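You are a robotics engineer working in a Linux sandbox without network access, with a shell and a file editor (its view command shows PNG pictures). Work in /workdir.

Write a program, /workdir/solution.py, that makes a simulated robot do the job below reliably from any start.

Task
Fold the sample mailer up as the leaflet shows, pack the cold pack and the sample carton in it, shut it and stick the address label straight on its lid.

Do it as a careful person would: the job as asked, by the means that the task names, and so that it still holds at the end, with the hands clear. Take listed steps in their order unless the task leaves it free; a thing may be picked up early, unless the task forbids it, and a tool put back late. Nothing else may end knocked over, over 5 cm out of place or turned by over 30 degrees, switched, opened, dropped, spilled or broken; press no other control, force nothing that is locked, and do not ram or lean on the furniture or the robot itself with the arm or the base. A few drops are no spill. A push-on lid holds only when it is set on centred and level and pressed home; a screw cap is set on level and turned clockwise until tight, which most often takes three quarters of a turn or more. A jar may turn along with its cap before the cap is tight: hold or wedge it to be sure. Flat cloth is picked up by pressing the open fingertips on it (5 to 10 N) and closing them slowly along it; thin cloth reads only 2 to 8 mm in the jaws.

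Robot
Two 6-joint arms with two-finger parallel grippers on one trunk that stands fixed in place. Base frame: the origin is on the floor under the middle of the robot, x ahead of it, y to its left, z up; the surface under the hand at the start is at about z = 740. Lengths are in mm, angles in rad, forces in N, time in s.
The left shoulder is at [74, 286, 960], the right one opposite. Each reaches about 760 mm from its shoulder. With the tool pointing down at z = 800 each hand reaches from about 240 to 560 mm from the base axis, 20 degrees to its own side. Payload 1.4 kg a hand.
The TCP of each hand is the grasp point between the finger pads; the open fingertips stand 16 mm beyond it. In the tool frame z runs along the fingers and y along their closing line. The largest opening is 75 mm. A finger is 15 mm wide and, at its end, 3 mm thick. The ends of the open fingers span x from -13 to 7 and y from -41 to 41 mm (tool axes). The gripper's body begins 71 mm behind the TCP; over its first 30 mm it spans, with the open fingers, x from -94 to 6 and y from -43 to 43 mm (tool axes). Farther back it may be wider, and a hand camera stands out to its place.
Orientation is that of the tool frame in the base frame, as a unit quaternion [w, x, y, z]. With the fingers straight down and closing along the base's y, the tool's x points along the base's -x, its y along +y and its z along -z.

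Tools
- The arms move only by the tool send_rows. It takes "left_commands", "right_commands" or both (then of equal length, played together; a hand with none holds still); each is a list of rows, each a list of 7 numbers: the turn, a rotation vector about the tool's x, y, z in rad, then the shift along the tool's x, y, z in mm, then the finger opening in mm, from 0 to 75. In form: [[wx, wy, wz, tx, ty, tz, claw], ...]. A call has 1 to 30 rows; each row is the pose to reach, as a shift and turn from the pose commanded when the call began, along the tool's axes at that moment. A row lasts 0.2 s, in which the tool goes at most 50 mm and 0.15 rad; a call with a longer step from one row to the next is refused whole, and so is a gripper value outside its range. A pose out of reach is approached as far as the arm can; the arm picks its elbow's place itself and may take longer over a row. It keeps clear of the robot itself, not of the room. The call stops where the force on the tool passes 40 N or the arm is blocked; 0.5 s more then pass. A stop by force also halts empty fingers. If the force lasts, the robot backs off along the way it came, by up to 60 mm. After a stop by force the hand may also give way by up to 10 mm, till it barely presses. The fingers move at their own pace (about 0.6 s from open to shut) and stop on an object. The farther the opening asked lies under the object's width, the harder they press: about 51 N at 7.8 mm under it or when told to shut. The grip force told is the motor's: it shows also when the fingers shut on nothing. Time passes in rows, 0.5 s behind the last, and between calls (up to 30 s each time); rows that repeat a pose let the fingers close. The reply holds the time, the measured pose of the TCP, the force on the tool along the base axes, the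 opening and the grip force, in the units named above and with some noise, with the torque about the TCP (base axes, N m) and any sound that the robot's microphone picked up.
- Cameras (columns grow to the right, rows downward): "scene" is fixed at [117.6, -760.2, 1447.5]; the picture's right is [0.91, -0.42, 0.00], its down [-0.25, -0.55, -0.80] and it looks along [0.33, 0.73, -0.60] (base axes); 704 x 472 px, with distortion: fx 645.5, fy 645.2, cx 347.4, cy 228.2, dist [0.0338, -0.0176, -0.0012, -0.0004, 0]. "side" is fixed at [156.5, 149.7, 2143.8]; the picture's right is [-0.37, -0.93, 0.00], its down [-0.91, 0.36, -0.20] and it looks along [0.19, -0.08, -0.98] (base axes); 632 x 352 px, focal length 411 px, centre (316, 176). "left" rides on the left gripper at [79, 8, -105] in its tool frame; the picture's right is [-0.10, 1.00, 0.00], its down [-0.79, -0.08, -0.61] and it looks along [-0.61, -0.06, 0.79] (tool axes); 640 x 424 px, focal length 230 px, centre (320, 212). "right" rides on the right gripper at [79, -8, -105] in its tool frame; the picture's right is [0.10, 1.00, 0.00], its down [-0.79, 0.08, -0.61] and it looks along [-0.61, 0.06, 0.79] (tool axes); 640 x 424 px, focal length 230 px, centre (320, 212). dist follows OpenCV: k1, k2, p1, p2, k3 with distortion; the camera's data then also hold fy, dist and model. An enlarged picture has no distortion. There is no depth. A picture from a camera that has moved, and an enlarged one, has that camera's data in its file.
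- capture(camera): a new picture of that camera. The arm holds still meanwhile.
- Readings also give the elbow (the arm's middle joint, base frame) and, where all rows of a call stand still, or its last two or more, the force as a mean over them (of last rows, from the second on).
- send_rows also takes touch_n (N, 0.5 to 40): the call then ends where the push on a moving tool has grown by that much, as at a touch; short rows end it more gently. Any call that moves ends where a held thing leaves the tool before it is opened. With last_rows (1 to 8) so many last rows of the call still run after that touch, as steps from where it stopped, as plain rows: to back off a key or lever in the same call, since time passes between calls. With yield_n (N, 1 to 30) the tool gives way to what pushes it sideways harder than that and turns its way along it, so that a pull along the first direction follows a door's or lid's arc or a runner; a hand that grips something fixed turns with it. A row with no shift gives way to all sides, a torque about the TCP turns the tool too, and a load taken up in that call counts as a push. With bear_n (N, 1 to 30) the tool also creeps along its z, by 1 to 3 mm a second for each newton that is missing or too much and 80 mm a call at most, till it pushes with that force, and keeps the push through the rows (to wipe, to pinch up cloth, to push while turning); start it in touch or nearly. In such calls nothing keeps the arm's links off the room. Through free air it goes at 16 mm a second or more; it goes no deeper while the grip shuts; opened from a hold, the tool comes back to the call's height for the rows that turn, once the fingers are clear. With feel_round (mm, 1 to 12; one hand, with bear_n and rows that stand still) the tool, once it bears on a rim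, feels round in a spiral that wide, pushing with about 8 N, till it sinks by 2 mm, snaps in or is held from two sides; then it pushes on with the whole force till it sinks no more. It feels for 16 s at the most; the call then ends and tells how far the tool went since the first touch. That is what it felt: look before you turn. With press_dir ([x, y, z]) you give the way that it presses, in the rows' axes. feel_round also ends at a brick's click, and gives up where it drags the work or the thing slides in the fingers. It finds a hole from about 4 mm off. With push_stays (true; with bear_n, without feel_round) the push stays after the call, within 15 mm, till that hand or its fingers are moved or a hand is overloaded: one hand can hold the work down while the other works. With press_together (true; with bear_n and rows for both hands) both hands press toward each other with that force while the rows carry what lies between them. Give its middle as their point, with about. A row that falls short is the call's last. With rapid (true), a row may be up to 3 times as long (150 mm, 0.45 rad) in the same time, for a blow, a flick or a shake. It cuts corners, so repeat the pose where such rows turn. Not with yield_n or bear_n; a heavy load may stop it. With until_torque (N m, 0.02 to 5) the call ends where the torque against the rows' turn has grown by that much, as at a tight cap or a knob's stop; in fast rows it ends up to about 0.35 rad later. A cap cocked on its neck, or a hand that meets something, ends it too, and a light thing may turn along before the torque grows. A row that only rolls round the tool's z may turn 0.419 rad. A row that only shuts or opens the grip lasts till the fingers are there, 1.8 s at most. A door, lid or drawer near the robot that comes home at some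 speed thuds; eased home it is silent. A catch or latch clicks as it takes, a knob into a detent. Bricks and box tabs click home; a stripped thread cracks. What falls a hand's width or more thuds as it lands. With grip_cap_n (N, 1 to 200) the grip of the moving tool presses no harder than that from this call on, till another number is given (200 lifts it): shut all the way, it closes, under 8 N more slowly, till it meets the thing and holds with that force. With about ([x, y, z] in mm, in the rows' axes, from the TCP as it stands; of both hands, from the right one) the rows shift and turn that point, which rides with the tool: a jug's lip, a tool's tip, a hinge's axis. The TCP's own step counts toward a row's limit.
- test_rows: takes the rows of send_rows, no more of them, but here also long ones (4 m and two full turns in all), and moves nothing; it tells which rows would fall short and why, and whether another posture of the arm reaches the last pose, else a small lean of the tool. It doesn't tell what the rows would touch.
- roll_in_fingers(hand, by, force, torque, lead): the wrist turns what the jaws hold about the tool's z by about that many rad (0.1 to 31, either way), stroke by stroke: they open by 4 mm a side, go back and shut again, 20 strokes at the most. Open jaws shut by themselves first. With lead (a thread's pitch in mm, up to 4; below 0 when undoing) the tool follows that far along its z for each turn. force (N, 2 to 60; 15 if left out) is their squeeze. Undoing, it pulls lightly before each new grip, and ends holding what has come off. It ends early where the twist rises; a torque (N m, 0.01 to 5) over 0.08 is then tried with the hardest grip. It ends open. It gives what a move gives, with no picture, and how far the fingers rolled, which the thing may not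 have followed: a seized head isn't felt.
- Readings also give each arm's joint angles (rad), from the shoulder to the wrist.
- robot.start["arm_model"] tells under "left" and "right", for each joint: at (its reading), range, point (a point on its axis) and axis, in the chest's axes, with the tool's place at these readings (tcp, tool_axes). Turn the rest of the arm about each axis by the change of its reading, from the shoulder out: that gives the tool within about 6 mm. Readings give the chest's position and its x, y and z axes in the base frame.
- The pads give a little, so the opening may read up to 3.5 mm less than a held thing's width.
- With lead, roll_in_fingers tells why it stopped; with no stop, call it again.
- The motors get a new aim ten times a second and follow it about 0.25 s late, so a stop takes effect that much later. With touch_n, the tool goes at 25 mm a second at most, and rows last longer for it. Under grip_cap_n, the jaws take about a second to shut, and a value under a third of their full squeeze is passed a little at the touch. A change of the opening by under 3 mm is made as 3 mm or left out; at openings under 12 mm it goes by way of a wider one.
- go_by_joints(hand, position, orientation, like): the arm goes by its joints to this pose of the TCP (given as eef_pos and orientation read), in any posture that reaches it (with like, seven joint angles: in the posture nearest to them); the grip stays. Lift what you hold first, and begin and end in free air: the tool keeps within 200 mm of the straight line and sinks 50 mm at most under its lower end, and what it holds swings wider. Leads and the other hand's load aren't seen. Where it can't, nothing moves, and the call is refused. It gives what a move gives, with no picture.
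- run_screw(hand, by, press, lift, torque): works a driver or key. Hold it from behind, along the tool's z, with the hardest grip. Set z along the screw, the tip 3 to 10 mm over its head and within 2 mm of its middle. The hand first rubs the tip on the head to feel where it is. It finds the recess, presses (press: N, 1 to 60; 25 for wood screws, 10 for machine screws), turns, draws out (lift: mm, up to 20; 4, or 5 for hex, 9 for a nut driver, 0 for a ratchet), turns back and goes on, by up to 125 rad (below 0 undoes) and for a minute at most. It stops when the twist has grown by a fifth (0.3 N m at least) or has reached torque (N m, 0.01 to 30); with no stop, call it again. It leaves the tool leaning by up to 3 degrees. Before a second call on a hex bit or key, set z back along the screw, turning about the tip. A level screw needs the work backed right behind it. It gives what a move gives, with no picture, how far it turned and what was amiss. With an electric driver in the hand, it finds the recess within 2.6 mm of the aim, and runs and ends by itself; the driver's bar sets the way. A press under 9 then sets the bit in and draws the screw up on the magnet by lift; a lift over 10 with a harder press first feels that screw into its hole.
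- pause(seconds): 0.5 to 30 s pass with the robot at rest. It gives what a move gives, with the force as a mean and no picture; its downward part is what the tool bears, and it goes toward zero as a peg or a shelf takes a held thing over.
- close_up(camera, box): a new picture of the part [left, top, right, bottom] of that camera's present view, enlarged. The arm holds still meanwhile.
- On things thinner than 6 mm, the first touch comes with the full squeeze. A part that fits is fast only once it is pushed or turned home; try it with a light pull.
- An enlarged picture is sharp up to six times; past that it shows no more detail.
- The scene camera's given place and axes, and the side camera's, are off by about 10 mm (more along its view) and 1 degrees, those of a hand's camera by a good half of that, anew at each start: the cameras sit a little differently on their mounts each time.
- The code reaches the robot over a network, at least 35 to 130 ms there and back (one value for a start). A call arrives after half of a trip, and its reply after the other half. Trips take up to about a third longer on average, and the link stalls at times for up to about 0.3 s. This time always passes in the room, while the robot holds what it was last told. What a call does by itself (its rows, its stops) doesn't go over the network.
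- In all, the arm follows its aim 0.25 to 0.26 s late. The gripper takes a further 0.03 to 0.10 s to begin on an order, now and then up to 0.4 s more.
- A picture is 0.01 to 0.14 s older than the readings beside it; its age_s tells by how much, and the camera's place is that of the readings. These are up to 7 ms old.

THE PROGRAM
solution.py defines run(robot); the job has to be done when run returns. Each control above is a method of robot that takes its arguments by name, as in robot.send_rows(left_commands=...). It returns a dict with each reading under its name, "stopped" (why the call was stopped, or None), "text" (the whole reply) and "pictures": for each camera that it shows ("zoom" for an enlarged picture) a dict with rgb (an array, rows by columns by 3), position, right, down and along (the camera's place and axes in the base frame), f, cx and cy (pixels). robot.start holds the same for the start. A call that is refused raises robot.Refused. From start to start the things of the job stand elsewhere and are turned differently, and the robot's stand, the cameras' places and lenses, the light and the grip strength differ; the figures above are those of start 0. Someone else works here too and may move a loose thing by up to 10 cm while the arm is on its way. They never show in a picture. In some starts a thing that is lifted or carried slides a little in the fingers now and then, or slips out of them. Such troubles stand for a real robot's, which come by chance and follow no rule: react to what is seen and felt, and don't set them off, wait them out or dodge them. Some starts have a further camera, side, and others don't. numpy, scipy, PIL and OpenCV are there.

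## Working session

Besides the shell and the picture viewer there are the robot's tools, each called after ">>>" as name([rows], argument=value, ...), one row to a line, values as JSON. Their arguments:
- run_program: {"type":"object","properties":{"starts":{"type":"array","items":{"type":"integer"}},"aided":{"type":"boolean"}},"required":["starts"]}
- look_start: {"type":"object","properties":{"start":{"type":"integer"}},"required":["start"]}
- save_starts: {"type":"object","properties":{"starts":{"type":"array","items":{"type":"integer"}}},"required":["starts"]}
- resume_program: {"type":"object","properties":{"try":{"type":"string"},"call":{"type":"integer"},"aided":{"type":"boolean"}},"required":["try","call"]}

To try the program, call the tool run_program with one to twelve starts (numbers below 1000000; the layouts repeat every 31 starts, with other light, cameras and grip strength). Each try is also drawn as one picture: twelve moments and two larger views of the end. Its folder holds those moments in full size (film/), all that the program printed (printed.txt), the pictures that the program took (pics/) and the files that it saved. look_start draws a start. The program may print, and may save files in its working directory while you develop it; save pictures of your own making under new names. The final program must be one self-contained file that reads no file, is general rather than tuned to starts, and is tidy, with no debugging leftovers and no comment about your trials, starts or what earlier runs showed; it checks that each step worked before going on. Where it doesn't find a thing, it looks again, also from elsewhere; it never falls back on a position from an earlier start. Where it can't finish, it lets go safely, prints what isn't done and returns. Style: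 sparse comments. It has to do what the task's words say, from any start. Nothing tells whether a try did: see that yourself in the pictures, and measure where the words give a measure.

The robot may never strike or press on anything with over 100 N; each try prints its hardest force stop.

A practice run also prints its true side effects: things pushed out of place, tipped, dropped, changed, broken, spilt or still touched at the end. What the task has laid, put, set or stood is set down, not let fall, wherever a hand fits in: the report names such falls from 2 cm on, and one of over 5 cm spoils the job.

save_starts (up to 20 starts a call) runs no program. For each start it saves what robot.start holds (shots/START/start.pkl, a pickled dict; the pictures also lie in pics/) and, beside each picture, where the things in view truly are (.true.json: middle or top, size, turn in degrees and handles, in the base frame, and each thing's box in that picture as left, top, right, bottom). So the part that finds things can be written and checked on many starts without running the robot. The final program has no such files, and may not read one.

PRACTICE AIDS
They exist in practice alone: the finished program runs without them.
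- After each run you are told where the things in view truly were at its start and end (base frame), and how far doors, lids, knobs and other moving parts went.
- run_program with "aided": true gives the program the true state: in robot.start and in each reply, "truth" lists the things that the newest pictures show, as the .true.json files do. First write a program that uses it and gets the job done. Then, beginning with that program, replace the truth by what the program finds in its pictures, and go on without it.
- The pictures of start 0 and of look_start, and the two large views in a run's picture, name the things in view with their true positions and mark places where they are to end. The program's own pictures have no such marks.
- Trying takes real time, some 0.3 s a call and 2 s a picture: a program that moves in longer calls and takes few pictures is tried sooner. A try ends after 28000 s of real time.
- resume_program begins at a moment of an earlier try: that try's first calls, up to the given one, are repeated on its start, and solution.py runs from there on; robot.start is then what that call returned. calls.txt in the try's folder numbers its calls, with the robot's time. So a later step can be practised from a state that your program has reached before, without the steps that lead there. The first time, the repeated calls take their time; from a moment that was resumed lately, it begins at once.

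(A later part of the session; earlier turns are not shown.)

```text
Stopped: the flat mailer could not be found. Not done: finding the things; choosing where to work; laying the blank out; raising the front and back walls; folding the ears in; rolling the side walls in; packing; folding the lid's flaps; shutting the lid; sticking the label on.

start 118: the program ran to its end; ended at 976 s after 481 calls; force stops 0; side effects: none; picture: runs/112_start118/film.png
truly, at the start (base frame, mm): sample mailer middle [394.0, 57.0, 741.0], turned -34.0 degrees; cold pack middle [526.0, 418.0, 749.0], turned -110.0 degrees; sample mailer inside top [396.0, 61.0, 743.0], turned -34.0 degrees; sample carton middle [361.0, 414.0, 749.0], turned -48.0 degrees; address label middle [428.0, -335.0, 816.0], turned -73.0 degrees; sample mailer front wall middle [344.0, -18.0, 741.0], turned to 0.0 degrees (shut 90.0, open 0.0); sample mailer left front ear middle [252.0, 45.0, 741.0], turned to -0.0 degrees (shut 90.0, open 0.0); sample mailer left back ear middle [351.0, 193.0, 741.0], turned to 0.0 degrees (shut 90.0, open 0.0); sample mailer right front ear middle [437.0, -79.0, 741.0], turned to -0.0 degrees (shut 90.0, open 0.0); sample mailer left outer wall middle [294.0, 124.0, 741.0], turned to -0.0 degrees (shut 90.0, open 0.0); sample mailer left lid wing middle [411.0, 263.0, 741.0], turned to 0.0 degrees (shut 90.0, open 0.0); sample mailer left inner wall middle [237.0, 163.0, 741.0], turned to -0.0 degrees (shut 90.0, open 0.0); sample mailer left wall top middle [265.0, 144.0, 741.0], turned to -0.0 degrees (shut 90.0, open 0.0); sample mailer right outer wall middle [494.0, -9.0, 741.0], turned to -0.0 degrees (shut 90.0, open 0.0); sample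 mailer back wall middle [444.0, 133.0, 741.0], turned to -0.0 degrees (shut 90.0, open 0.0); sample mailer lid middle [494.0, 206.0, 741.0], turned to -0.0 degrees (shut 90.0, open 0.0)
truly, at the end (base frame, mm): sample mailer middle [426.0, 33.0, 741.0], turned -89.0 degrees; cold pack middle [526.0, 418.0, 749.0], turned -110.0 degrees; sample mailer inside top [430.0, 34.0, 743.0], turned -89.0 degrees; sample carton middle [341.0, 441.0, 749.0], turned -43.0 degrees; address label middle [428.0, -335.0, 816.0], turned -73.0 degrees; label feeder middle [486.0, -317.0, 777.0], turned -73.0 degrees; sample mailer left wall top middle [424.0, 161.0, 794.0], turned to 40.7 degrees (shut 90.0, open 0.0); sample mailer left inner wall middle [424.0, 132.0, 808.0], turned to 68.3 degrees (shut 90.0, open 0.0); sample mailer left front ear middle [369.0, 118.0, 781.0], turned to 89.3 degrees (shut 90.0, open 0.0); sample mailer right inner wall middle [429.0, -156.0, 742.0], turned to 0.2 degrees (shut 90.0, open 0.0); sample mailer left outer wall middle [424.0, 142.0, 766.0], turned to 51.2 degrees (shut 90.0, open 0.0); sample mailer left lid wing middle [494.0, 135.0, 862.0], turned to 1.2 degrees (shut 90.0, open 0.0)
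truly, parts that move: sample mailer front wall turns from 90 (shut) to 0 (open) degrees: 0 at the start, 0 to 91.4 on the way, 53.3 at the end; sample mailer left front ear turns from 90 (shut) to 0 (open) degrees: -0 at the start, -0 to 172 on the way, 89.3 at the end; sample mailer left back ear turns from 90 (shut) to 0 (open) degrees: 0 at the start, -32.6 to 172 on the way, 88.3 at the end; sample mailer right front ear turns from 90 (shut) to 0 (open) degrees: -0 at the start, -0 to 172 on the way, 83.3 at the end; sample mailer left outer wall turns from 90 (shut) to 0 (open) degrees: -0 at the start, -5.9 to 90.6 on the way, 51.2 at the end; sample mailer left lid wing turns from 90 (shut) to 0 (open) degrees: 0 at the start, 0 to 1.4 on the way, 1.2 at the end; sample mailer left inner wall turns from 90 (shut) to 0 (open) degrees: -0 at the start, -0 to 117.2 on the way, 68.3 at the end; sample mailer left wall top turns from 90 (shut) to 0 (open) degrees: -0 at the start, -0 to 76.2 on the way, 40.7 at the end
Stopped: a side wall does not lock. Not done: rolling the side walls in; packing; folding the lid's flaps; shutting the lid; sticking the label on.

start 120: the program ran to its end; ended at 1369 s after 718 calls; force stops 0; side effects: none; picture: runs/112_start120/film.png
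truly, at the start (base frame, mm): sample mailer middle [423.0, 20.0, 741.0], turned -24.0 degrees; cold pack middle [462.0, 459.0, 749.0], turned -80.0 degrees; sample mailer inside top [424.0, 24.0, 743.0], turned -24.0 degrees; sample carton middle [277.0, 340.0, 749.0], turned 11.0 degrees; address label middle [557.0, -226.0, 816.0], turned -106.0 degrees; sample mailer left lid wing middle [403.0, 226.0, 741.0], turned to 0.0 degrees (shut 90.0, open 0.0); sample mailer left back ear middle [356.0, 147.0, 741.0], turned to 0.0 degrees (shut 90.0, open 0.0); sample mailer left wall top middle [281.0, 82.0, 741.0], turned to 0.0 degrees (shut 90.0, open 0.0); sample mailer left inner wall middle [249.0, 96.0, 741.0], turned to 0.0 degrees (shut 90.0, open 0.0); sample mailer left outer wall middle [313.0, 68.0, 741.0], turned to -0.0 degrees (shut 90.0, open 0.0); sample mailer lid middle [494.0, 185.0, 741.0], turned to -0.0 degrees (shut 90.0, open 0.0); sample mailer back wall middle [459.0, 104.0, 741.0], turned to -0.0 degrees (shut 90.0, open 0.0); sample mailer tuck flap middle [528.0, 263.0, 741.0], turned to -0.0 degrees (shut 90.0, open 0.0); sample mailer left front ear middle [285.0, -17.0, 741.0], turned to -0.0 degrees (shut 90.0, open 0.0); sample mailer right lid wing middle [587.0, 146.0, 741.0], turned to 0.0 degrees (shut 90.0, open 0.0); label feeder middle [615.0, -243.0, 777.0], turned -106.0 degrees
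truly, at the end (base frame, mm): sample mailer middle [397.0, 114.0, 741.0], turned -77.0 degrees; cold pack middle [410.0, 77.0, 752.0], turned -169.0 degrees; sample mailer inside top [401.0, 115.0, 743.0], turned -77.0 degrees; sample carton middle [395.0, 142.0, 752.0], turned 12.0 degrees; address label middle [407.0, 97.0, 804.0], turned -78.0 degrees; sample mailer left wall top middle [378.0, 197.0, 805.0], turned to 89.6 degrees (shut 90.0, open 0.0); sample mailer left front ear middle [346.0, 190.0, 772.0], turned to 89.5 degrees (shut 90.0, open 0.0); sample mailer left outer wall middle [378.0, 200.0, 773.0], turned to 89.6 degrees (shut 90.0, open 0.0); sample mailer left inner wall middle [379.0, 193.0, 774.0], turned to 89.7 degrees (shut 90.0, open 0.0); sample mailer left lid wing middle [382.0, 184.0, 779.0], turned to 103.2 degrees (shut 90.0, open 0.0); sample mailer left back ear middle [410.0, 204.0, 771.0], turned to 89.5 degrees (shut 90.0, open 0.0); sample mailer lid middle [397.0, 114.0, 802.0], turned to 91.4 degrees (shut 90.0, open 0.0); sample mailer front wall middle [339.0, 101.0, 773.0], turned to 89.4 degrees (shut 90.0, open 0.0); sample mailer tuck flap middle [342.0, 102.0, 772.0], turned to 88.2 degrees (shut 90.0, open 0.0)
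truly, parts that move: sample mailer left lid wing turns from 90 (shut) to 0 (open) degrees: 0 at the start, -0.1 to 172 on the way, 103.2 at the end; sample mailer left back ear turns from 90 (shut) to 0 (open) degrees: 0 at the start, -33.4 to 172 on the way, 89.5 at the end; sample mailer left wall top turns from 90 (shut) to 0 (open) degrees: 0 at the start, 0 to 99.2 on the way, 89.6 at the end; sample mailer left inner wall turns from 90 (shut) to 0 (open) degrees: 0 at the start, 0 to 110.3 on the way, 89.7 at the end; sample mailer left outer wall turns from 90 (shut) to 0 (open) degrees: -0 at the start, -6.1 to 90.5 on the way, 89.6 at the end; sample mailer lid turns from 90 (shut) to 0 (open) degrees: -0 at the start, -5.6 to 91.5 on the way, 91.4 at the end; sample mailer back wall turns from 90 (shut) to 0 (open) degrees: -0 at the start, -0.1 to 150 on the way, 90.9 at the end; sample mailer tuck flap turns from 90 (shut) to 0 (open) degrees: -0 at the start, -0.2 to 136.8 on the way, 88.2 at the end

start 121: the program ran to its end; ended at 1356 s after 717 calls; force stops 0; side effects: none; picture: runs/112_start121/film.png
truly, at the start (base frame, mm): sample mailer middle [410.0, 21.0, 741.0], turned -109.0 degrees; cold pack middle [546.0, 306.0, 749.0], turned 117.0 degrees; sample mailer inside top [414.0, 19.0, 743.0], turned -109.0 degrees; sample carton middle [400.0, 492.0, 749.0], turned 136.0 degrees; address label middle [406.0, -326.0, 816.0], turned -90.0 degrees; sample mailer right wall top middle [360.0, -126.0, 741.0], turned to 0.0 degrees (shut 90.0, open 0.0); sample mailer right front ear middle [290.0, -56.0, 741.0], turned to -0.0 degrees (shut 90.0, open 0.0); sample mailer right outer wall middle [371.0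, -93.0, 741.0], turned to -0.0 degrees (shut 90.0, open 0.0); sample mailer right inner wall middle [349.0, -158.0, 741.0], turned to 0.0 degrees (shut 90.0, open 0.0); sample mailer right back ear middle [459.0, -113.0, 741.0], turned to 0.0 degrees (shut 90.0, open 0.0); sample mailer front wall middle [325.0, 50.0, 741.0], turned to 0.0 degrees (shut 90.0, open 0.0); sample mailer back wall middle [496.0, -9.0, 741.0], turned to -0.0 degrees (shut 90.0, open 0.0); sample mailer right lid wing middle [548.0, -133.0, 741.0], turned to 0.0 degrees (shut 90.0, open 0.0); label feeder middle [467.0, -327.0, 777.0], turned -90.0 degrees; sample mailer left front ear middle [362.0, 155.0, 741.0], turned to -0.0 degrees (shut 90.0, open 0.0); sample mailer left outer wall middle [449.0, 134.0, 741.0], turned to -0.0 degrees (shut 90.0, open 0.0)
truly, at the end (base frame, mm): sample mailer middle [405.0, 117.0, 741.0], turned -81.0 degrees; cold pack middle [415.0, 80.0, 752.0], turned -171.0 degrees; sample mailer inside top [409.0, 117.0, 743.0], turned -81.0 degrees; sample carton middle [408.0, 145.0, 752.0], turned -170.0 degrees; address label middle [407.0, 105.0, 804.0], turned -82.0 degrees; label feeder middle [467.0, -327.0, 777.0], turned -90.0 degrees; sample mailer left wall top middle [391.0, 201.0, 805.0], turned to 89.8 degrees (shut 90.0, open 0.0); sample mailer left front ear middle [359.0, 196.0, 772.0], turned to 89.5 degrees (shut 90.0, open 0.0); sample mailer left outer wall middle [391.0, 204.0, 773.0], turned to 89.6 degrees (shut 90.0, open 0.0); sample mailer left inner wall middle [392.0, 197.0, 774.0], turned to 89.6 degrees (shut 90.0, open 0.0); sample mailer left lid wing middle [394.0, 188.0, 779.0], turned to 103.1 degrees (shut 90.0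, open 0.0); sample mailer left back ear middle [423.0, 206.0, 771.0], turned to 89.5 degrees (shut 90.0, open 0.0); sample mailer lid middle [406.0, 117.0, 802.0], turned to 91.5 degrees (shut 90.0, open 0.0); sample mailer front wall middle [346.0, 107.0, 773.0], turned to 89.4 degrees (shut 90.0, open 0.0); sample mailer tuck flap middle [349.0, 108.0, 772.0], turned to 88.1 degrees (shut 90.0, open 0.0); sample mailer back wall middle [463.0, 126.0, 773.0], turned to 90.8 degrees (shut 90.0, open 0.0)
truly, parts that move: sample mailer right wall top turns from 90 (shut) to 0 (open) degrees: 0 at the start, -0.3 to 99.3 on the way, 92.8 at the end; sample mailer right front ear turns from 90 (shut) to 0 (open) degrees: -0 at the start, -0 to 172 on the way, 89.7 at the end; sample mailer right outer wall turns from 90 (shut) to 0 (open) degrees: -0 at the start, -0 to 90.5 on the way, 89.6 at the end; sample mailer right inner wall turns from 90 (shut) to 0 (open) degrees: 0 at the start, 0 to 108.8 on the way, 86.6 at the end; sample mailer right back ear turns from 90 (shut) to 0 (open) degrees: 0 at the start, -32.8 to 172 on the way, 89.5 at the end; sample mailer front wall turns from 90 (shut) to 0 (open) degrees: 0 at the start, 0 to 92.5 on the way, 89.4 at the end; sample mailer back wall turns from 90 (shut) to 0 (open) degrees: -0 at the start, -1.8 to 149.2 on the way, 90.8 at the end; sample mailer right lid wing turns from 90 (shut) to 0 (open) degrees: 0 at the start, 0 to 150.7 on the way, 89 at the end
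```

View /workdir/runs/112_start117/film.png

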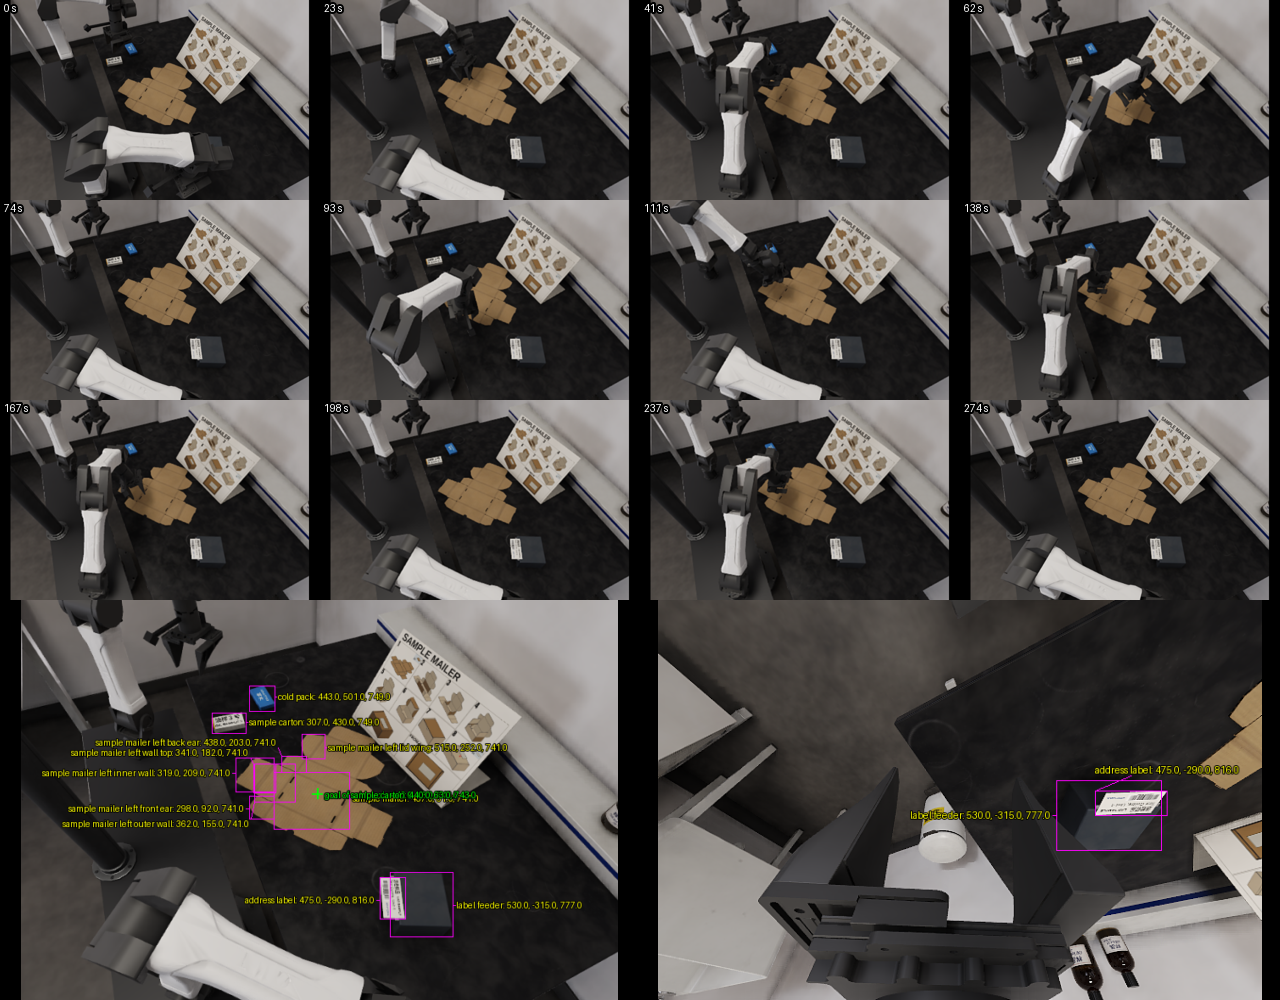

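```bash
cd /workdir; ls runs/112_start117 runs/112_start117/pics | head -150 | tr '\n' ' '; cut -c1-140 runs/112_start117/calls.txt | head -20; cat src/d_cal.py; sed -n 1,120p src/h_setup.py
```

```text
runs/112_start117: calls.txt film film.png pics printed.txt solution.py  runs/112_start117/pics: 000_left.json 000_left.png 000_right.json 000_right.png 000_scene.json 000_scene.png 000_side.json 000_side.png 003_zoom.json 003_zoom.png 004_zoom.json 004_zoom.png 007_left.json 007_left.png 010_left.json 010_left.png 012_left.json 012_left.png 015_left.json 015_left.png 017_left.json 017_left.png 020_left.json 020_left.png 024_right.json 024_right.png 029_right.json 029_right.png 032_right.json 032_right.png 034_right.json 034_right.png 037_right.json 037_right.png 040_right.json 040_right.png 042_zoom.json 042_zoom.png 043_zoom.json 043_zoom.png 045_scene.json 045_scene.png 046_side.json 046_side.png 049_left.json 049_left.png 054_right.json 054_right.png 057_zoom.json 057_zoom.png 058_zoom.json 058_zoom.png 060_left.json 060_left.png 063_left.json 063_left.png 065_left.json 065_left.png 068_left.json 068_left.png 070_left.json 070_left.png 073_left.json 073_left.png 077_right.json 077_right.png 081_right.json 081_right.png 083_right.json 083_right.png 085_right.json 085_right.png 088_right.json 088_right.png 092_right.json 092_right.png 094_zoom.json 094_zoom.png 095_zoom.json 095_zoom.png 096_scene.json 096_scene.png 097_side.json 097_side.png 099_left.json 099_left.png 103_right.json 103_right.png 106_zoom.json 106_zoom.png 107_zoom.json 107_zoom.png 109_left.json 109_left.png 112_left.json 112_left.png 114_left.json 114_left.png 116_left.json 116_left.png 119_left.json 119_left.png 121_left.json 121_left.png 125_right.json 125_right.png 128_right.json 128_right.png 130_right.json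 130_right.png 133_right.json 133_right.png 135_right.json 135_right.png 139_right.json 139_right.png 141_zoom.json 141_zoom.png 142_zoom.json 142_zoom.png 1 1.3 s go_by_joints
2 2.4 s go_by_joints
3 2.6 s close_up
4 2.8 s close_up
5 7.8 s send_rows
6 7.9 s capture
7 14.7 s send_rows
8 14.8 s capture
9 18.6 s send_rows
10 18.7 s capture
11 23.1 s send_rows
12 23.2 s capture
13 27.6 s send_rows
14 27.7 s capture
15 30.4 s send_rows
16 30.5 s capture
17 35.9 s send_rows
18 40.8 s send_rows
19 40.9 s capture
20 47.7 s send_rows


# ---------------------------------------------------------------- calibration

def aimed(point, yaw=0.0, pitch=0.0, lean=0.0):
    """A tip pose: fingers down, leant outward by pitch and leftward by lean, then turned by yaw."""
    return pose(rz(yaw) @ ry(-pitch) @ rx(lean) @ DOWN, point)


def park(hand):
    return aimed((230, 470 * SIDE[hand], 940), 35 * SIDE[hand])


ARM_SPREAD = [0.012] * 3 + [0.025] * 3 + [0.008] * 3 + [4] * 3 + [0.005] * 3 + [4] * 3
CAMERA_SPREAD = [0.015] * 3 + [15] * 3


class Survey:
    """Calibrates the arms and all cameras on the flat blank, wherever it has lain."""

    def __init__(self, rig):
        self.rig, self.places, self.sights = rig, [], []
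        self.spread = np.concatenate([ARM_SPREAD] * 2 + [CAMERA_SPREAD] * len(rig.mounts))
        self.unknowns = np.zeros(len(self.spread))

    def moved(self, M):
        self.places.append(vec(M[0, 3], M[1, 3], yaw_of(M)))

    def blank(self):
        return flat(*self.places[-1])

    def add(self, view):
        found = view and find_blank(view, self.blank())
        if found:
            spread = 0.3 * np.linalg.inv(found[1]) + np.diag([0.0012 ** 2] * 3 + [0.4 ** 2] * 3)
            ends = find_finger_ends(view, self.rig.arms[view.name].mount) if view.name in HANDS else None
            view.rgb = None
            self.sights.append((view, len(self.places) - 1, found[0], np.linalg.cholesky(np.linalg.inv(spread)).T, ends))

    def add_fixed(self):
        for name in self.rig.mounts:
            self.add(self.rig.zoom(name, tf(self.blank(), np.c_[1.25 * OUTLINE - (0, 15), 0 * OUTLINE[:, 0]])))

    def apply(self, x):
        self.unknowns, self.places = x[:len(self.spread)], list(x[len(self.spread):].reshape(-1, 3))
        for (hand, arm), u in zip(self.rig.arms.items(), x[:36].reshape(2, 18)):
            arm.offsets, arm.mount = u[:6], camera_mount(hand) @ twist(u[6:12])
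            arm.base = shift(*shoulder(hand)) @ twist(u[12:]) @ shift(*-shoulder(hand))
        for name, u in zip(self.rig.mounts, self.unknowns[36:].reshape(-1, 6)):
            told = self.rig.lenses[name].told
            self.rig.mounts[name] = told @ twist(u) @ inv(told)

    def solve(self):
        """Fits all that is unknown. Where the pictures do not agree, those of the last place are dropped."""
        bent = [FLEX * gravity(v.name, v.q) - LASH * v.sense if v.name in HANDS else None for v, *_ in self.sights]

        def misses(x):
            self.apply(x)
            out = [self.unknowns / self.spread]
            for (view, place, CM, weight, ends), give in zip(self.sights, bent):
                arm = self.rig.arms.get(view.name)
                if arm:
                    camera = arm.base @ forward(view.name, view.q + arm.offsets + give) @ arm.mount
                else:
                    camera = self.rig.mounts[view.name] @ view.told
                E = inv(camera @ CM) @ flat(*self.places[place])
                out.append(weight @ np.r_[cv2.Rodrigues(E[:3, :3])[0].ravel(), E[:3, 3]])
                if ends is not None:
                    out.append((view.pixels(tf(inv(arm.mount), finger_ends(view.gap))) - ends).ravel() / 0.6)
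            return np.concatenate(out)

        x = start = np.concatenate([self.unknowns] + self.places)
        nudges = 1e-3 * np.r_[self.spread, np.ones(3 * len(self.places))]
        for tolerance in (100, 30, 10, 5, 3, 3, 3):
            r = misses(x)
            J = np.stack([(misses(x + nudge) - r) for nudge in np.diag(nudges)], 1)
            w = np.where(np.arange(len(r)) < len(self.spread), 1, 1 / np.sqrt(1 + (r / tolerance) ** 2))
            x = x - nudges * np.linalg.lstsq(J * w[:, None], r * w, rcond=None)[0]
        misfit = np.mean(np.minimum(abs(misses(x)), 10))
        agreed = misfit < 2 and all(sum(view.name == hand for view, *_ in self.sights) >= 4 for hand in HANDS)
        self.apply(x if agreed else start)
        if not agreed:
            self.sights = [sight for sight in self.sights if sight[1] < len(self.places) - 1]
            self.places.pop()
        for arm in self.rig.arms.values():
            arm.goal = arm.true(arm.aim)
        return agreed

    def tour(self, hand, count, solids):
        """Takes pictures of the blank from postures that differ as much as they can."""
        rig, rng = self.rig, np.random.default_rng(len(self.sights))
        centre = tf(self.blank(), (0, 50, 0))
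        poses = []
        for _ in range(1500):
            point = centre + vec(rng.uniform(-170, 70), rng.uniform(-150, 150), rng.uniform(70, 150))
            T = aimed(point, rng.uniform(-90, 90) - 35 * SIDE[hand], rng.uniform(-15, 50), rng.uniform(-35, 35))
            C = T @ camera_mount(hand)
            gaze = unit(C[:3, 2] - 0.25 * C[:3, 1])
            hit = C[:3, 3] + gaze * (TABLE - C[2, 3]) / gaze[2]
            if gaze[2] < -0.65 and np.linalg.norm(hit - centre) < 90 and margin(hand, T) > 0.2:
                if distances(tf(T, hull(60)), solids) > 40:
                    poses.append(T)
        seen = [view.q for view, *_ in self.sights if view.name == hand] or [rig.arms[hand].q]
        for _ in range(min(count, len(poses))):
            T = max(poses, key=lambda T: min(np.linalg.norm(inverse(hand, T) - q) for q in seen))
            way = plan_way(hand, rig.arms[hand].goal, T, solids, 60)
            rig.follow(hand, [to(P, 0, claw=60) for P in way] + [to(hold=1)], free=True)
            seen.append(rig.arms[hand].q)
            self.add(rig.look(hand))


# ---------------------------------------------------------------- making ready

def calibrate(b, count):
    """Measures arms and cameras on the blank where it lies; tells whether it has lain still meanwhile."""
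    b.survey.moved(b.M)
    b.survey.add_fixed()
    for hand in HANDS:
        b.survey.tour(hand, count, b.solids(hand))
        b.travel(hand, park(hand))
    b.survey.add_fixed()
    if not b.survey.solve():
        return False
    b.M = b.survey.blank()
    return True


def views_of_table(b):
    views = [b.rig.look(name) for name in b.rig.mounts]
    for hand in HANDS:
        b.travel(hand, aimed((300, 130 * SIDE[hand], 910), -75 * SIDE[hand], 10), 60)
        views.append(b.rig.look(hand))
        b.travel(hand, park(hand))
    return views


@insisting("the flat mailer could not be found")
def find_mailer(b):
    b.M = search_blank(b.rig.lenses.values() if b.M is None else views_of_table(b))[1]
    return calibrate(b, 6)


def note(b, name, T):
    _, length, width, height = THINGS[name]
    place = flat(*T[:2, 3], wrap(yaw_of(T) + 90, 180) - 90)
    b.things[name] = raised(place, height)
    if name == LABEL:
        b.room.blocks["feeder"] = Block(place @ shift(0, 61, 0), (60, 59), height)
        b.room.overhang = [solid(b.things[name], (-47, -24, -3), (47, 22, 3))]
        b.room.under = solid(b.things[name], (-47, -24, -height), (47, 22, 0))
    else:
        b.room.blocks[name] = Block(place, (length / 2, width / 2), 2 * height)


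def likely_places(b, hand, name, views):
    """Where to look for a thing: where it was last seen, round that, where other pictures show it, then all over."""
    if name in b.things:
        last = b.things[name][:2, 3]
        yield from (last + out * unit(last - shoulder(hand)[:2]) for out in (0, -80, 80))
        b.travel(hand, park(hand))
        views = [b.rig.look(camera) for camera in b.rig.mounts]
    yield from (T[:2, 3] for T in (sighting(view, name) for view in views) if T is not None)
    yield from (vec(x, y * SIDE[hand]) for y in (330, 500, 160, 0) for x in (300, 450, 600))


def find(b, name, views=()):
    """Finds a loose thing and measures its pose from close by."""
    hand = "right" if name == LABEL else "left"
    for place in likely_places(b, hand, name, views):
        for _ in range(3):
            above = overlook(b.solids(hand), hand, vec(*place, TABLE + THINGS[name][3]), 110)
            if above is None:
                break
            b.travel(hand, above, 60)
            T = sighting(b.rig.look(hand), name)
            if T is None:
                break
            if np.linalg.norm(T[:2, 3] - place) < 45:
                return note(b, name, T)
            place = T[:2, 3]
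    raise Trouble(f"the {name} could not be found")


def survey_room(b):
    for hand in HANDS:
        b.rig.jump(hand, park(hand))
    find_mailer(b)
    views = views_of_table(b)
    clear, edge = find_leaflet(views)
    if clear > 0.15:
        b.room.blocks["leaflet"] = Block(edge @ shift(150, 0, 0), (150, 240), 260)
    clear, edge = find_table_edge(views)
    if clear > 0.1:
        b.room.edge = edge
    find(b, LABEL, views)
    b.travel("right", park("right"))
    for name in GOODS:
        find(b, name, views)


def rate_site(room, poses, mailer, M):
    """About 1 where the joints, the arms and the mailer all have ample room with the mailer at M, under 0 where not."""
    joints = (min(margin(hand, M @ T) for hand, T, _ in poses) - 0.05) / 0.25
    if joints < 0:
        return joints - 2
    arms = np.vstack([body(hand, inverse(hand, M @ T), hull(claw)) for hand, T, claw in poses])
    fixed = room.overhang + [block.solid() for name, block in room.blocks.items() if name not in GOODS]
    rates = np.minimum(1, [joints, distances(arms, fixed) / 28, distances(arms, TRUNK) / 25,
                           distances(mailer, fixed + [room.under]) / 18 + 0.2, room.inland(tf(M, (0, -85, 0))[:2]) / 20])
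    return rates.min() + rates.mean() / 3 - abs(yaw_of(M) + 90) / 200


def slid(mailer, before, after):
    return np.vstack([tf(between(before, after, s), mailer) for s in (0.33, 0.67, 1)])


def note_swept(b):
    """Notes what hands and mailer will sweep over near the table."""
    swept = []
    for (poses, mailer), before, site in zip(b.stages, b.sites[:1] + b.sites, b.sites):
        swept += [slid(mailer, before, site)] + [tf(site @ T, hull(claw)) for _, T, claw in poses]
    b.swept = np.vstack([points[points[:, 2] < TABLE + 32] for points in swept])


def best_site(rate):
    """The place that is rated highest, and its rating: a coarse search, then a climb from the best few."""
    grid = [flat(x, y, yaw) for x in range(350, 441, 30) for y in range(-60, 221, 40) for yaw in (-100, -90, -80)]
    tops = sorted(((rate(M), M) for M in grid), key=lambda option: -option[0])[:3]
    for size in (1, 1, 0.5, 0.5):
```

>>> save_starts(starts=[117])

```text
shots/117: start.pkl, pics/000_scene.true.json, pics/000_right.true.json, pics/000_left.true.json, pics/000_side.true.json
```

```bash
cd /workdir; cat src/c_vis.py; cat dev/ld.py; cat runs/112_start117/pics/007_left.json; python dev/mont.py tmp/m1.png 4 0.65 1 runs/112_start117/pics/0{00_scene,00_side,03_zoom,04_zoom,07_left,10_left,12_left,15_left,17_left,20_left,24_right,29_right,32_right,34_right,37_right,40_right}.png
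```

```text
# ---------------------------------------------------------------- pictures

def grey_gains(rgb):
    """Factors for a camera's colours that make the table and the robot look grey."""
    pixels = cv2.resize(rgb.astype(np.float32), (80, 50), interpolation=cv2.INTER_AREA).reshape(-1, 3) + 1
    warmth = np.log(pixels[:, 0] / pixels[:, 2])
    grey = np.percentile(warmth, 25)
    for _ in range(5):
        near = abs(warmth - grey) < 0.12
        grey = np.median(warmth[near])
    return np.median(pixels[near, 1:2] / pixels[near], 0)


class View:
    """A picture with its camera, which stands where the calibration puts it."""

    def __init__(self, picture, name, rig):
        self.name, self.size = name, picture["rgb"].shape[1::-1]
        self.rgb = np.clip(picture["rgb"] * rig.gains[name] + 0.5, 0, 255).astype(np.uint8)
        self.focal = vec(picture["f"], picture.get("fy", picture["f"]))
        self.centre = vec(picture["cx"], picture["cy"]) - 0.5
        self.dist = picture.get("dist")
        U, _, V = np.linalg.svd(np.stack([picture[k] for k in ("right", "down", "along")], 1))
        self.told = pose(U @ V, picture["position"])
        self.robot = [BEAM] + rig.arms["left"].solids() + rig.arms["right"].solids()
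        if name in HANDS:
            arm = rig.arms[name]
            self.q = inverse(name, self.told @ inv(camera_mount(name)))
            self.q = arm.q if self.q is None else self.q
            self.sense, self.gap = arm.sense.copy(), arm.gap
            self.pose = arm.true(self.q) @ arm.mount
        else:
            self.pose = rig.mounts[name] @ self.told

    def pixels(self, X):
        """Pixels of points given in the camera's frame."""
        p = X[..., :2] / np.maximum(X[..., 2:], 1e-3)
        if self.dist is not None:
            k1, k2, p1, p2, k3 = self.dist
            x, y = p[..., 0], p[..., 1]
            r = np.minimum(x * x + y * y, 1.5)
            g = 1 + r * (k1 + r * (k2 + r * k3))
            p = np.stack([x * g + 2 * p1 * x * y + p2 * (r + 2 * x * x), y * g + p1 * (r + 2 * y * y) + 2 * p2 * x * y], -1)
        return p * self.focal + self.centre

    def project(self, X):
        return self.pixels(tf(inv(self.pose), X))

    def inside(self, uv, border=0):
        w, h = self.size
        return (uv[..., 0] > border) & (uv[..., 0] < w - 1 - border) & (uv[..., 1] > border) & (uv[..., 1] < h - 1 - border)

    def open(self):
        """1 where the robot does not stand in the picture."""
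        mask = np.ones(self.rgb.shape[:2], np.float32)
        lattice = np.stack(np.meshgrid(*[np.linspace(-1, 1, 6)] * 3), -1).reshape(-1, 3)
        for F, half in self.robot:
            X = tf(inv(F @ self.pose), lattice * half)
            if (X[:, 2] > 8).any() and (abs(tf(F, self.pose[:3, 3])) > half + 8).any():
                corners = np.clip(self.pixels(X[X[:, 2] > 8]), -3e4, 3e4).astype(np.int32)
                cv2.fillConvexPoly(mask, cv2.convexHull(corners), 0)
        return mask

    def mask(self, colour, level=0.52):
        r, g, b = np.moveaxis(cv2.GaussianBlur(self.rgb.astype(np.float32), (0, 0), 0.8), -1, 0)
        card = (r - b > 0.19 * r) & (r > 30) & (g > b) & (r > g)
        if colour == "white":
            least = np.minimum(r, b)
            return ((least > level * max(170, np.percentile(least, 99.7))) & ~card).astype(np.float32)
        return (card if colour == "card" else (b - r > 0.45 * b) & (b > 50)).astype(np.float32)


def sample(image, uv):
    points = np.clip(uv, -1e4, 1e4).reshape(-1, 2).astype(np.float32)
    grid = np.resize(points, (len(points) // 256 + 1, 256, 2))
    values = cv2.remap(image, grid, None, cv2.INTER_LINEAR)
    return values.reshape(-1, *image.shape[2:])[:len(points)].reshape(uv.shape[:-1] + image.shape[2:])


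def rectangle(x0, x1, y0, y1):
    return np.array([(x0, y0), (x0, y1), (x1, y1), (x1, y0)], float)


# The mailer's frame: origin under the middle of its floor, x to the right, y toward the lid.
HALF = [(0, -110.4), (4.2, -111.2), (7.8, -113.5), (10.2, -117.1), (11, -121.3), (86.3, -121.3), (86.3, -119.4),
        (115.1, -117.4), (140.4, -103.5), (140.4, -65.8), (138, -62), (141, -60.3), (152.8, -60.3), (152.8, -56),
        (220.1, -52.8), (220.1, -43), (222, -41), (222, -20), (220.1, -18.5), (220.1, 18.5), (222, 20), (222, 41),
        (220.1, 43), (220.1, 52.8), (152.8, 56), (152.8, 60.3), (141, 60.3), (138, 62), (140.4, 65.8),
        (140.4, 103.5), (115.1, 117.4), (86.3, 119.4), (86.3, 121.8), (82, 123.5), (86, 125.3), (94, 128.7),
        (104, 135.7), (114.2, 146.2), (123.8, 159.3), (131.8, 172.4), (131.8, 210.2), (78.4, 229.6), (78.3, 235.6),
        (73, 236.3), (73.1, 269), (71.5, 278.3), (66.8, 285.5), (59.3, 290.8), (51, 292.6)]
OUTLINE = np.array(HALF + [(-x, y) for x, y in HALF[:0:-1]])
SLOTS = [rectangle(x, x + 4.8, y, y + 24.7) for x in (79.7, -84.5) for y in (18.5, -43.2)]


def edge_points(polygons, step=4.0, shortest=6.0):
    """Points along the polygons' sides, each with its side's direction."""
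    points, directions = [], []
    for polygon in polygons:
        for a, b in zip(polygon, np.roll(polygon, -1, 0)):
            length = np.linalg.norm(b - a)
            if length >= shortest:
                n = max(1, int((length - 3) / step))
                for s in (np.arange(n) + 0.5) / n:
                    points.append(a + (b - a) * (1.5 + s * (length - 3)) / length)
                    directions.append((b - a) / length)
    return np.array(points), np.array(directions)


def table_grid(x0, x1, y0, y1, cell, z):
    x, y = np.meshgrid(np.arange(x0, x1, cell), np.arange(y0, y1, cell))
    return np.stack([x, y, np.full(x.shape, z)], -1)


def match(seen, grid, outline, yaws, near=None):
    """The score and the pose in which the outline covers most of what is seen on the grid, and its rim least."""
    cell = grid[0, 1, 0] - grid[0, 0, 0]
    half = int(np.linalg.norm(outline, axis=1).max() / cell) + 5
    seen = np.pad(seen.astype(np.float32), half)
    options = []
    for yaw in yaws:
        shape = np.zeros((2 * half + 1,) * 2, np.float32)
        cv2.fillPoly(shape, [np.round(outline @ rz(yaw)[:2, :2].T / cell + half).astype(np.int32)], 1)
        rim = cv2.dilate(shape, np.ones((9, 9), np.uint8)) - shape
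        scores = cv2.matchTemplate(seen, shape / shape.sum() - rim / max(shape.sum(), rim.sum()), cv2.TM_CCORR)
        if near is not None:
            scores -= np.linalg.norm(grid[..., :2] - near[:2, 3], axis=-1) > 130
        _, score, _, (i, j) = cv2.minMaxLoc(scores)
        options.append((score, flat(*grid[j, i, :2], yaw)))
    return best(options)


def search_blank(views, near=None):
    """The share of the flat blank that shows by the card's colour, and its rough pose."""
    grid = table_grid(0, 900, -500, 600, 5, TABLE + CARD)
    seen = np.max([sample(v.mask("card"), v.project(grid)) for v in views], 0)
    return match(seen, grid, OUTLINE, range(0, 360, 3) if near is None else yaw_of(near) + np.arange(-30, 31, 3), near)


def fit_blank(view, M, reaches=(30, 20, 12, 8, 5, 3, 3)):
    """Fits the flat blank's edges: its pose in the camera's frame, the fit's weight matrix, the edges matched."""
    P, D = edge_points([OUTLINE] + SLOTS)
    P, N, D = np.c_[P, np.full(len(P), CARD)], np.c_[D[:, 1], -D[:, 0], 0 * D[:, 0]], np.c_[D, 0 * D[:, 0]]
    rgb = view.rgb.astype(np.float32)
    red, tint = cv2.GaussianBlur(rgb[..., 0], (0, 0), 0.7), cv2.GaussianBlur(rgb[..., 0] - rgb[..., 2], (0, 0), 1)
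    CM, rows = inv(view.pose) @ M, np.arange(len(P))
    for reach in reaches:
        u = view.pixels(tf(CM, P))
        n = (view.pixels(tf(CM, P + D)) - u) @ [[0, -1], [1, 0]]
        n *= (np.sign(np.sum(n * (view.pixels(tf(CM, P + N)) - u), 1)) / (np.linalg.norm(n, axis=1) + 1e-9))[:, None]
        s = np.arange(-reach - 3, reach + 3.01, 0.5)
        a, c = (sample(image, u[:, None] + n[:, None] * s[:, None]) for image in (red, tint))
        drop = (a[:, 4:-8] - a[:, 8:-4]) * (c[:, :-12] > 0.15 * a[:, :-12])
        s = s[6:-6]
        k = np.argmax(drop * (1 - 0.3 * abs(s) / reach), 1)
        ok = view.inside(u, 4) & (drop[rows, k] > np.maximum(10, 0.2 * a[rows, k])) & (k > 0) & (k < len(s) - 1)
        if ok.sum() < 30:
            return CM, None, 0
        k = np.clip(k, 1, len(s) - 2)
        before, peak, after = drop[rows, k - 1], drop[rows, k], drop[rows, k + 1]
        found = u + n * (s[k] + 0.25 * np.clip((before - after) / np.minimum(before - 2 * peak + after, -1e-3), -2, 2))[:, None]
        for _ in range(5):
            def misses(v):
                return np.sum((view.pixels(tf(CM @ twist(v), P[ok])) - found[ok]) * n[ok], 1)
            r = misses(np.zeros(6))
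            J = np.stack([(misses(e * 1e-4) - r) / 1e-4 for e in np.eye(6)], 1)
            w = 1 / (1 + (6 * r / reach) ** 2) ** 2
            A = J.T @ (J * w[:, None])
            CM = CM @ twist(-np.linalg.solve(A + np.diag([100] * 3 + [1e-3] * 3) * reach, J.T @ (w * r)))
    return CM, A, int(np.sum(abs(r) < 0.8))


def find_blank(view, near):
    """The flat blank in a hand's picture: its pose in the camera's frame and that fit's weights, else None."""
    fits = [fit_blank(view, search_blank([view], near)[1]), fit_blank(view, near, (12, 8, 5, 3, 3))]
    CM, A, matched = max(fits, key=lambda fit: fit[2])
    return (CM, A) if matched >= 110 else None


def levelled(T):
    middle = tf(T, (0, 40, 0))
    return flat(*middle[:2], yaw_of(T)) @ shift(0, -40, 0)


def finger_ends(gap):
    return np.array([(5.5, s * (gap / 2 + 1.6), -0.8) for s in (-1, 1)])


def find_finger_ends(view, mount):
    """The pixels of the two open fingers' ends where they stand out against card, else None."""
    found, card = [], view.mask("card")
    for u, v in np.round(view.pixels(tf(inv(mount), finger_ends(view.gap)))).astype(int):
        window = np.s_[v - 24:v + 24, u - 22:u + 22]
        red = cv2.resize(view.rgb[window][..., 0], None, fx=6, fy=6, interpolation=cv2.INTER_CUBIC)
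        bright = np.median(red[np.kron(card[window], np.ones((6, 6))) > 0]) if card[window].mean() > 0.55 else 0
        _, labels, stats, _ = cv2.connectedComponentsWithStats((red < (bright + np.percentile(red, 3)) / 2).astype(np.uint8))
        reaching = [k for k in range(1, len(stats)) if stats[k, 1] + stats[k, 3] == len(red) and stats[k, 3] > 40]
        if len(reaching) != 1 or stats[reaching[0], 1] < 18:
            return None
        top = stats[reaching[0], 1]
        if not 6 < np.sum(labels[top + 9] == reaching[0]) < 32:
            return None
        column = np.nonzero(labels[top + 6] == reaching[0])[0].mean()
        found.append(((column + 0.5) / 6 - 0.5 + u - 22, top / 6 - 0.5 + v - 24))
    return np.array(found)


# Each loose thing: its colour, its length and width, and the height of its middle over the table.
LABEL, GOODS = "address label", ("cold pack", "sample carton")
THINGS = {"cold pack": ("blue", 100, 54, 9), "sample carton": ("white", 96, 52, 9.5), LABEL: ("white", 90, 44, 76)}


def corners_of(name):
    _, length, width, height = THINGS[name]
    half = height if name in GOODS else 0
    return np.array([(*p, z) for p in rectangle(-length / 2, length / 2, -width / 2, width / 2) for z in (-half, half)])


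def bounds(points):
    """The smallest rectangle round points: its pose, with x along it, and its sides."""
    middle, sides, angle = cv2.minAreaRect(np.float32(points))
    return flat(*middle, wrap(angle + 90 * (sides[1] > sides[0]), 180), 0), np.sort(sides)[::-1]


def outlines(view, colour, plane, region, level=0.52):
    """The outlines, in a plane, of the patches that show in this colour."""
    grid, disc = table_grid(*region, 1, 0), cv2.getStructuringElement(cv2.MORPH_ELLIPSE, (13, 13))
    mask = (sample(view.mask(colour, level), view.project(tf(plane, grid))) > 0.5).astype(np.uint8)
    mask = cv2.morphologyEx(cv2.morphologyEx(mask, cv2.MORPH_CLOSE, disc), cv2.MORPH_OPEN, disc)
    contours = cv2.findContours(mask, cv2.RETR_EXTERNAL, cv2.CHAIN_APPROX_NONE)[0]
    return [np.float32(contour[:, 0] + grid[0, 0, :2]) for contour in contours]


def sighting(view, name, near=None):
    """The pose of the patch with the thing's colour and size: in the plane of near, else on its side of the table."""
    colour, _, _, height = THINGS[name]
    plane = shift(0, 0, TABLE + height) if near is None else near
    region = (-90, 90, -70, 70) if near is not None else (150, 820, -620, -20) if height > 50 else (150, 820, -60, 760)
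    eye = tf(inv(plane), view.pose[:3, 3])
    for level in (0.52, 0.7):
        for outline in outlines(view, colour, plane, region, level):
            seen, sides = bounds(outline)
            T = seen
            for _ in range(3):
                X = tf(T, corners_of(name))
                drawn = tf(inv(seen), eye + (X - eye) * eye[2] / (eye[2] - X[:, 2:]))[:, :2]
                top, whole = [np.array([P.min(0), P.max(0)]) for P in (drawn[1::2], drawn)]
                least, most = np.ptp(top, axis=0), np.ptp(whole, axis=0)
                lit = np.clip((sides - least) / (most - least + 0.1), 0, 1)
                T = T @ shift(*-(top + lit * (whole - top)).mean(0), 0)
            slack = 4 + 1.5 * np.linalg.norm(T[:3, 3] - eye) / view.focal[0]
            square = cv2.contourArea(cv2.convexHull(outline)) > 0.8 * sides.prod()
            if square and max(*(least * (0.95, 1) - sides), *(sides - most)) < slack:
                return plane @ T
    return None


def find_straight_edge(views, images, region, length, turn):
    """How clearly, and where, the images rise along the base's x over a straight stretch of the table's plane."""
    grid = table_grid(*region, 4, TABLE)
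    total, count = 0, 0
    for view, image in zip(views, images):
        near, far = view.project(grid - (7, 0, 0)), view.project(grid + (7, 0, 0))
        shown = view.open() * (1 - cv2.dilate(view.mask("card"), np.ones((3, 3))))
        weight = (sample(shown, near) * sample(shown, far) > 0.99) * (tf(inv(view.pose), grid)[..., 2] > 50)
        total, count = total + weight * np.clip(sample(image, far) - sample(image, near), -1, 1), count + weight
    return match(total / (count + 0.5), grid, rectangle(-4, 4, -length / 2, length / 2), np.arange(-turn, turn + 1, 1.5))


def find_leaflet(views):
    return find_straight_edge(views, [v.mask("white") for v in views], (570, 900, -500, 600), 400, 21)


def find_table_edge(views):
    darkness = [-4 * np.log(cv2.GaussianBlur(v.rgb.mean(-1, dtype=np.float32), (0, 0), 1) + 5) for v in views]
    return find_straight_edge(views, darkness, (130, 350, -450, 550), 900, 6)
import sys,pickle,glob,time;sys.path.insert(0,'/workdir/dev')
from opt import *
def load(p):
    class U(pickle.Unpickler):
        def persistent_load(s,p): return None if p=='robot' else globals()[p[4:]]
    return U(open(p,'rb')).load()[2]
def residuals(b):
    sv=b.survey
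    for view,place,CM,w,ends in sv.sights:
        arm=b.rig.arms.get(view.name)
        cam=arm.base@forward(view.name,view.q+arm.offsets+FLEX*gravity(view.name,view.q)-LASH*view.sense)@arm.mount if arm else b.rig.mounts[view.name]@view.told
        E=inv(cam@CM)@flat(*sv.places[place]);r=np.r_[rotvec(E[:3,:3]),E[:3,3]]
        print(view.name,place,np.degrees(r[:3]),r[3:],'w %.1f'%np.linalg.norm(w@r),None if ends is None else (view.pixels(tf(inv(arm.mount),finger_ends(view.gap)))-ends).ravel())
    print((sv.unknowns/sv.spread))
if __name__=='__main__': residuals(load(sys.argv[1]))
{"position": [226.2, -105.4, 965.1], "right": [-0.5052, 0.8389, -0.2027], "down": [0.328, 0.404, 0.854], "along": [0.7983, 0.365, -0.4792], "f": 230.1, "cx": 320.0, "cy": 212.0, "age_s": 0.055}
```

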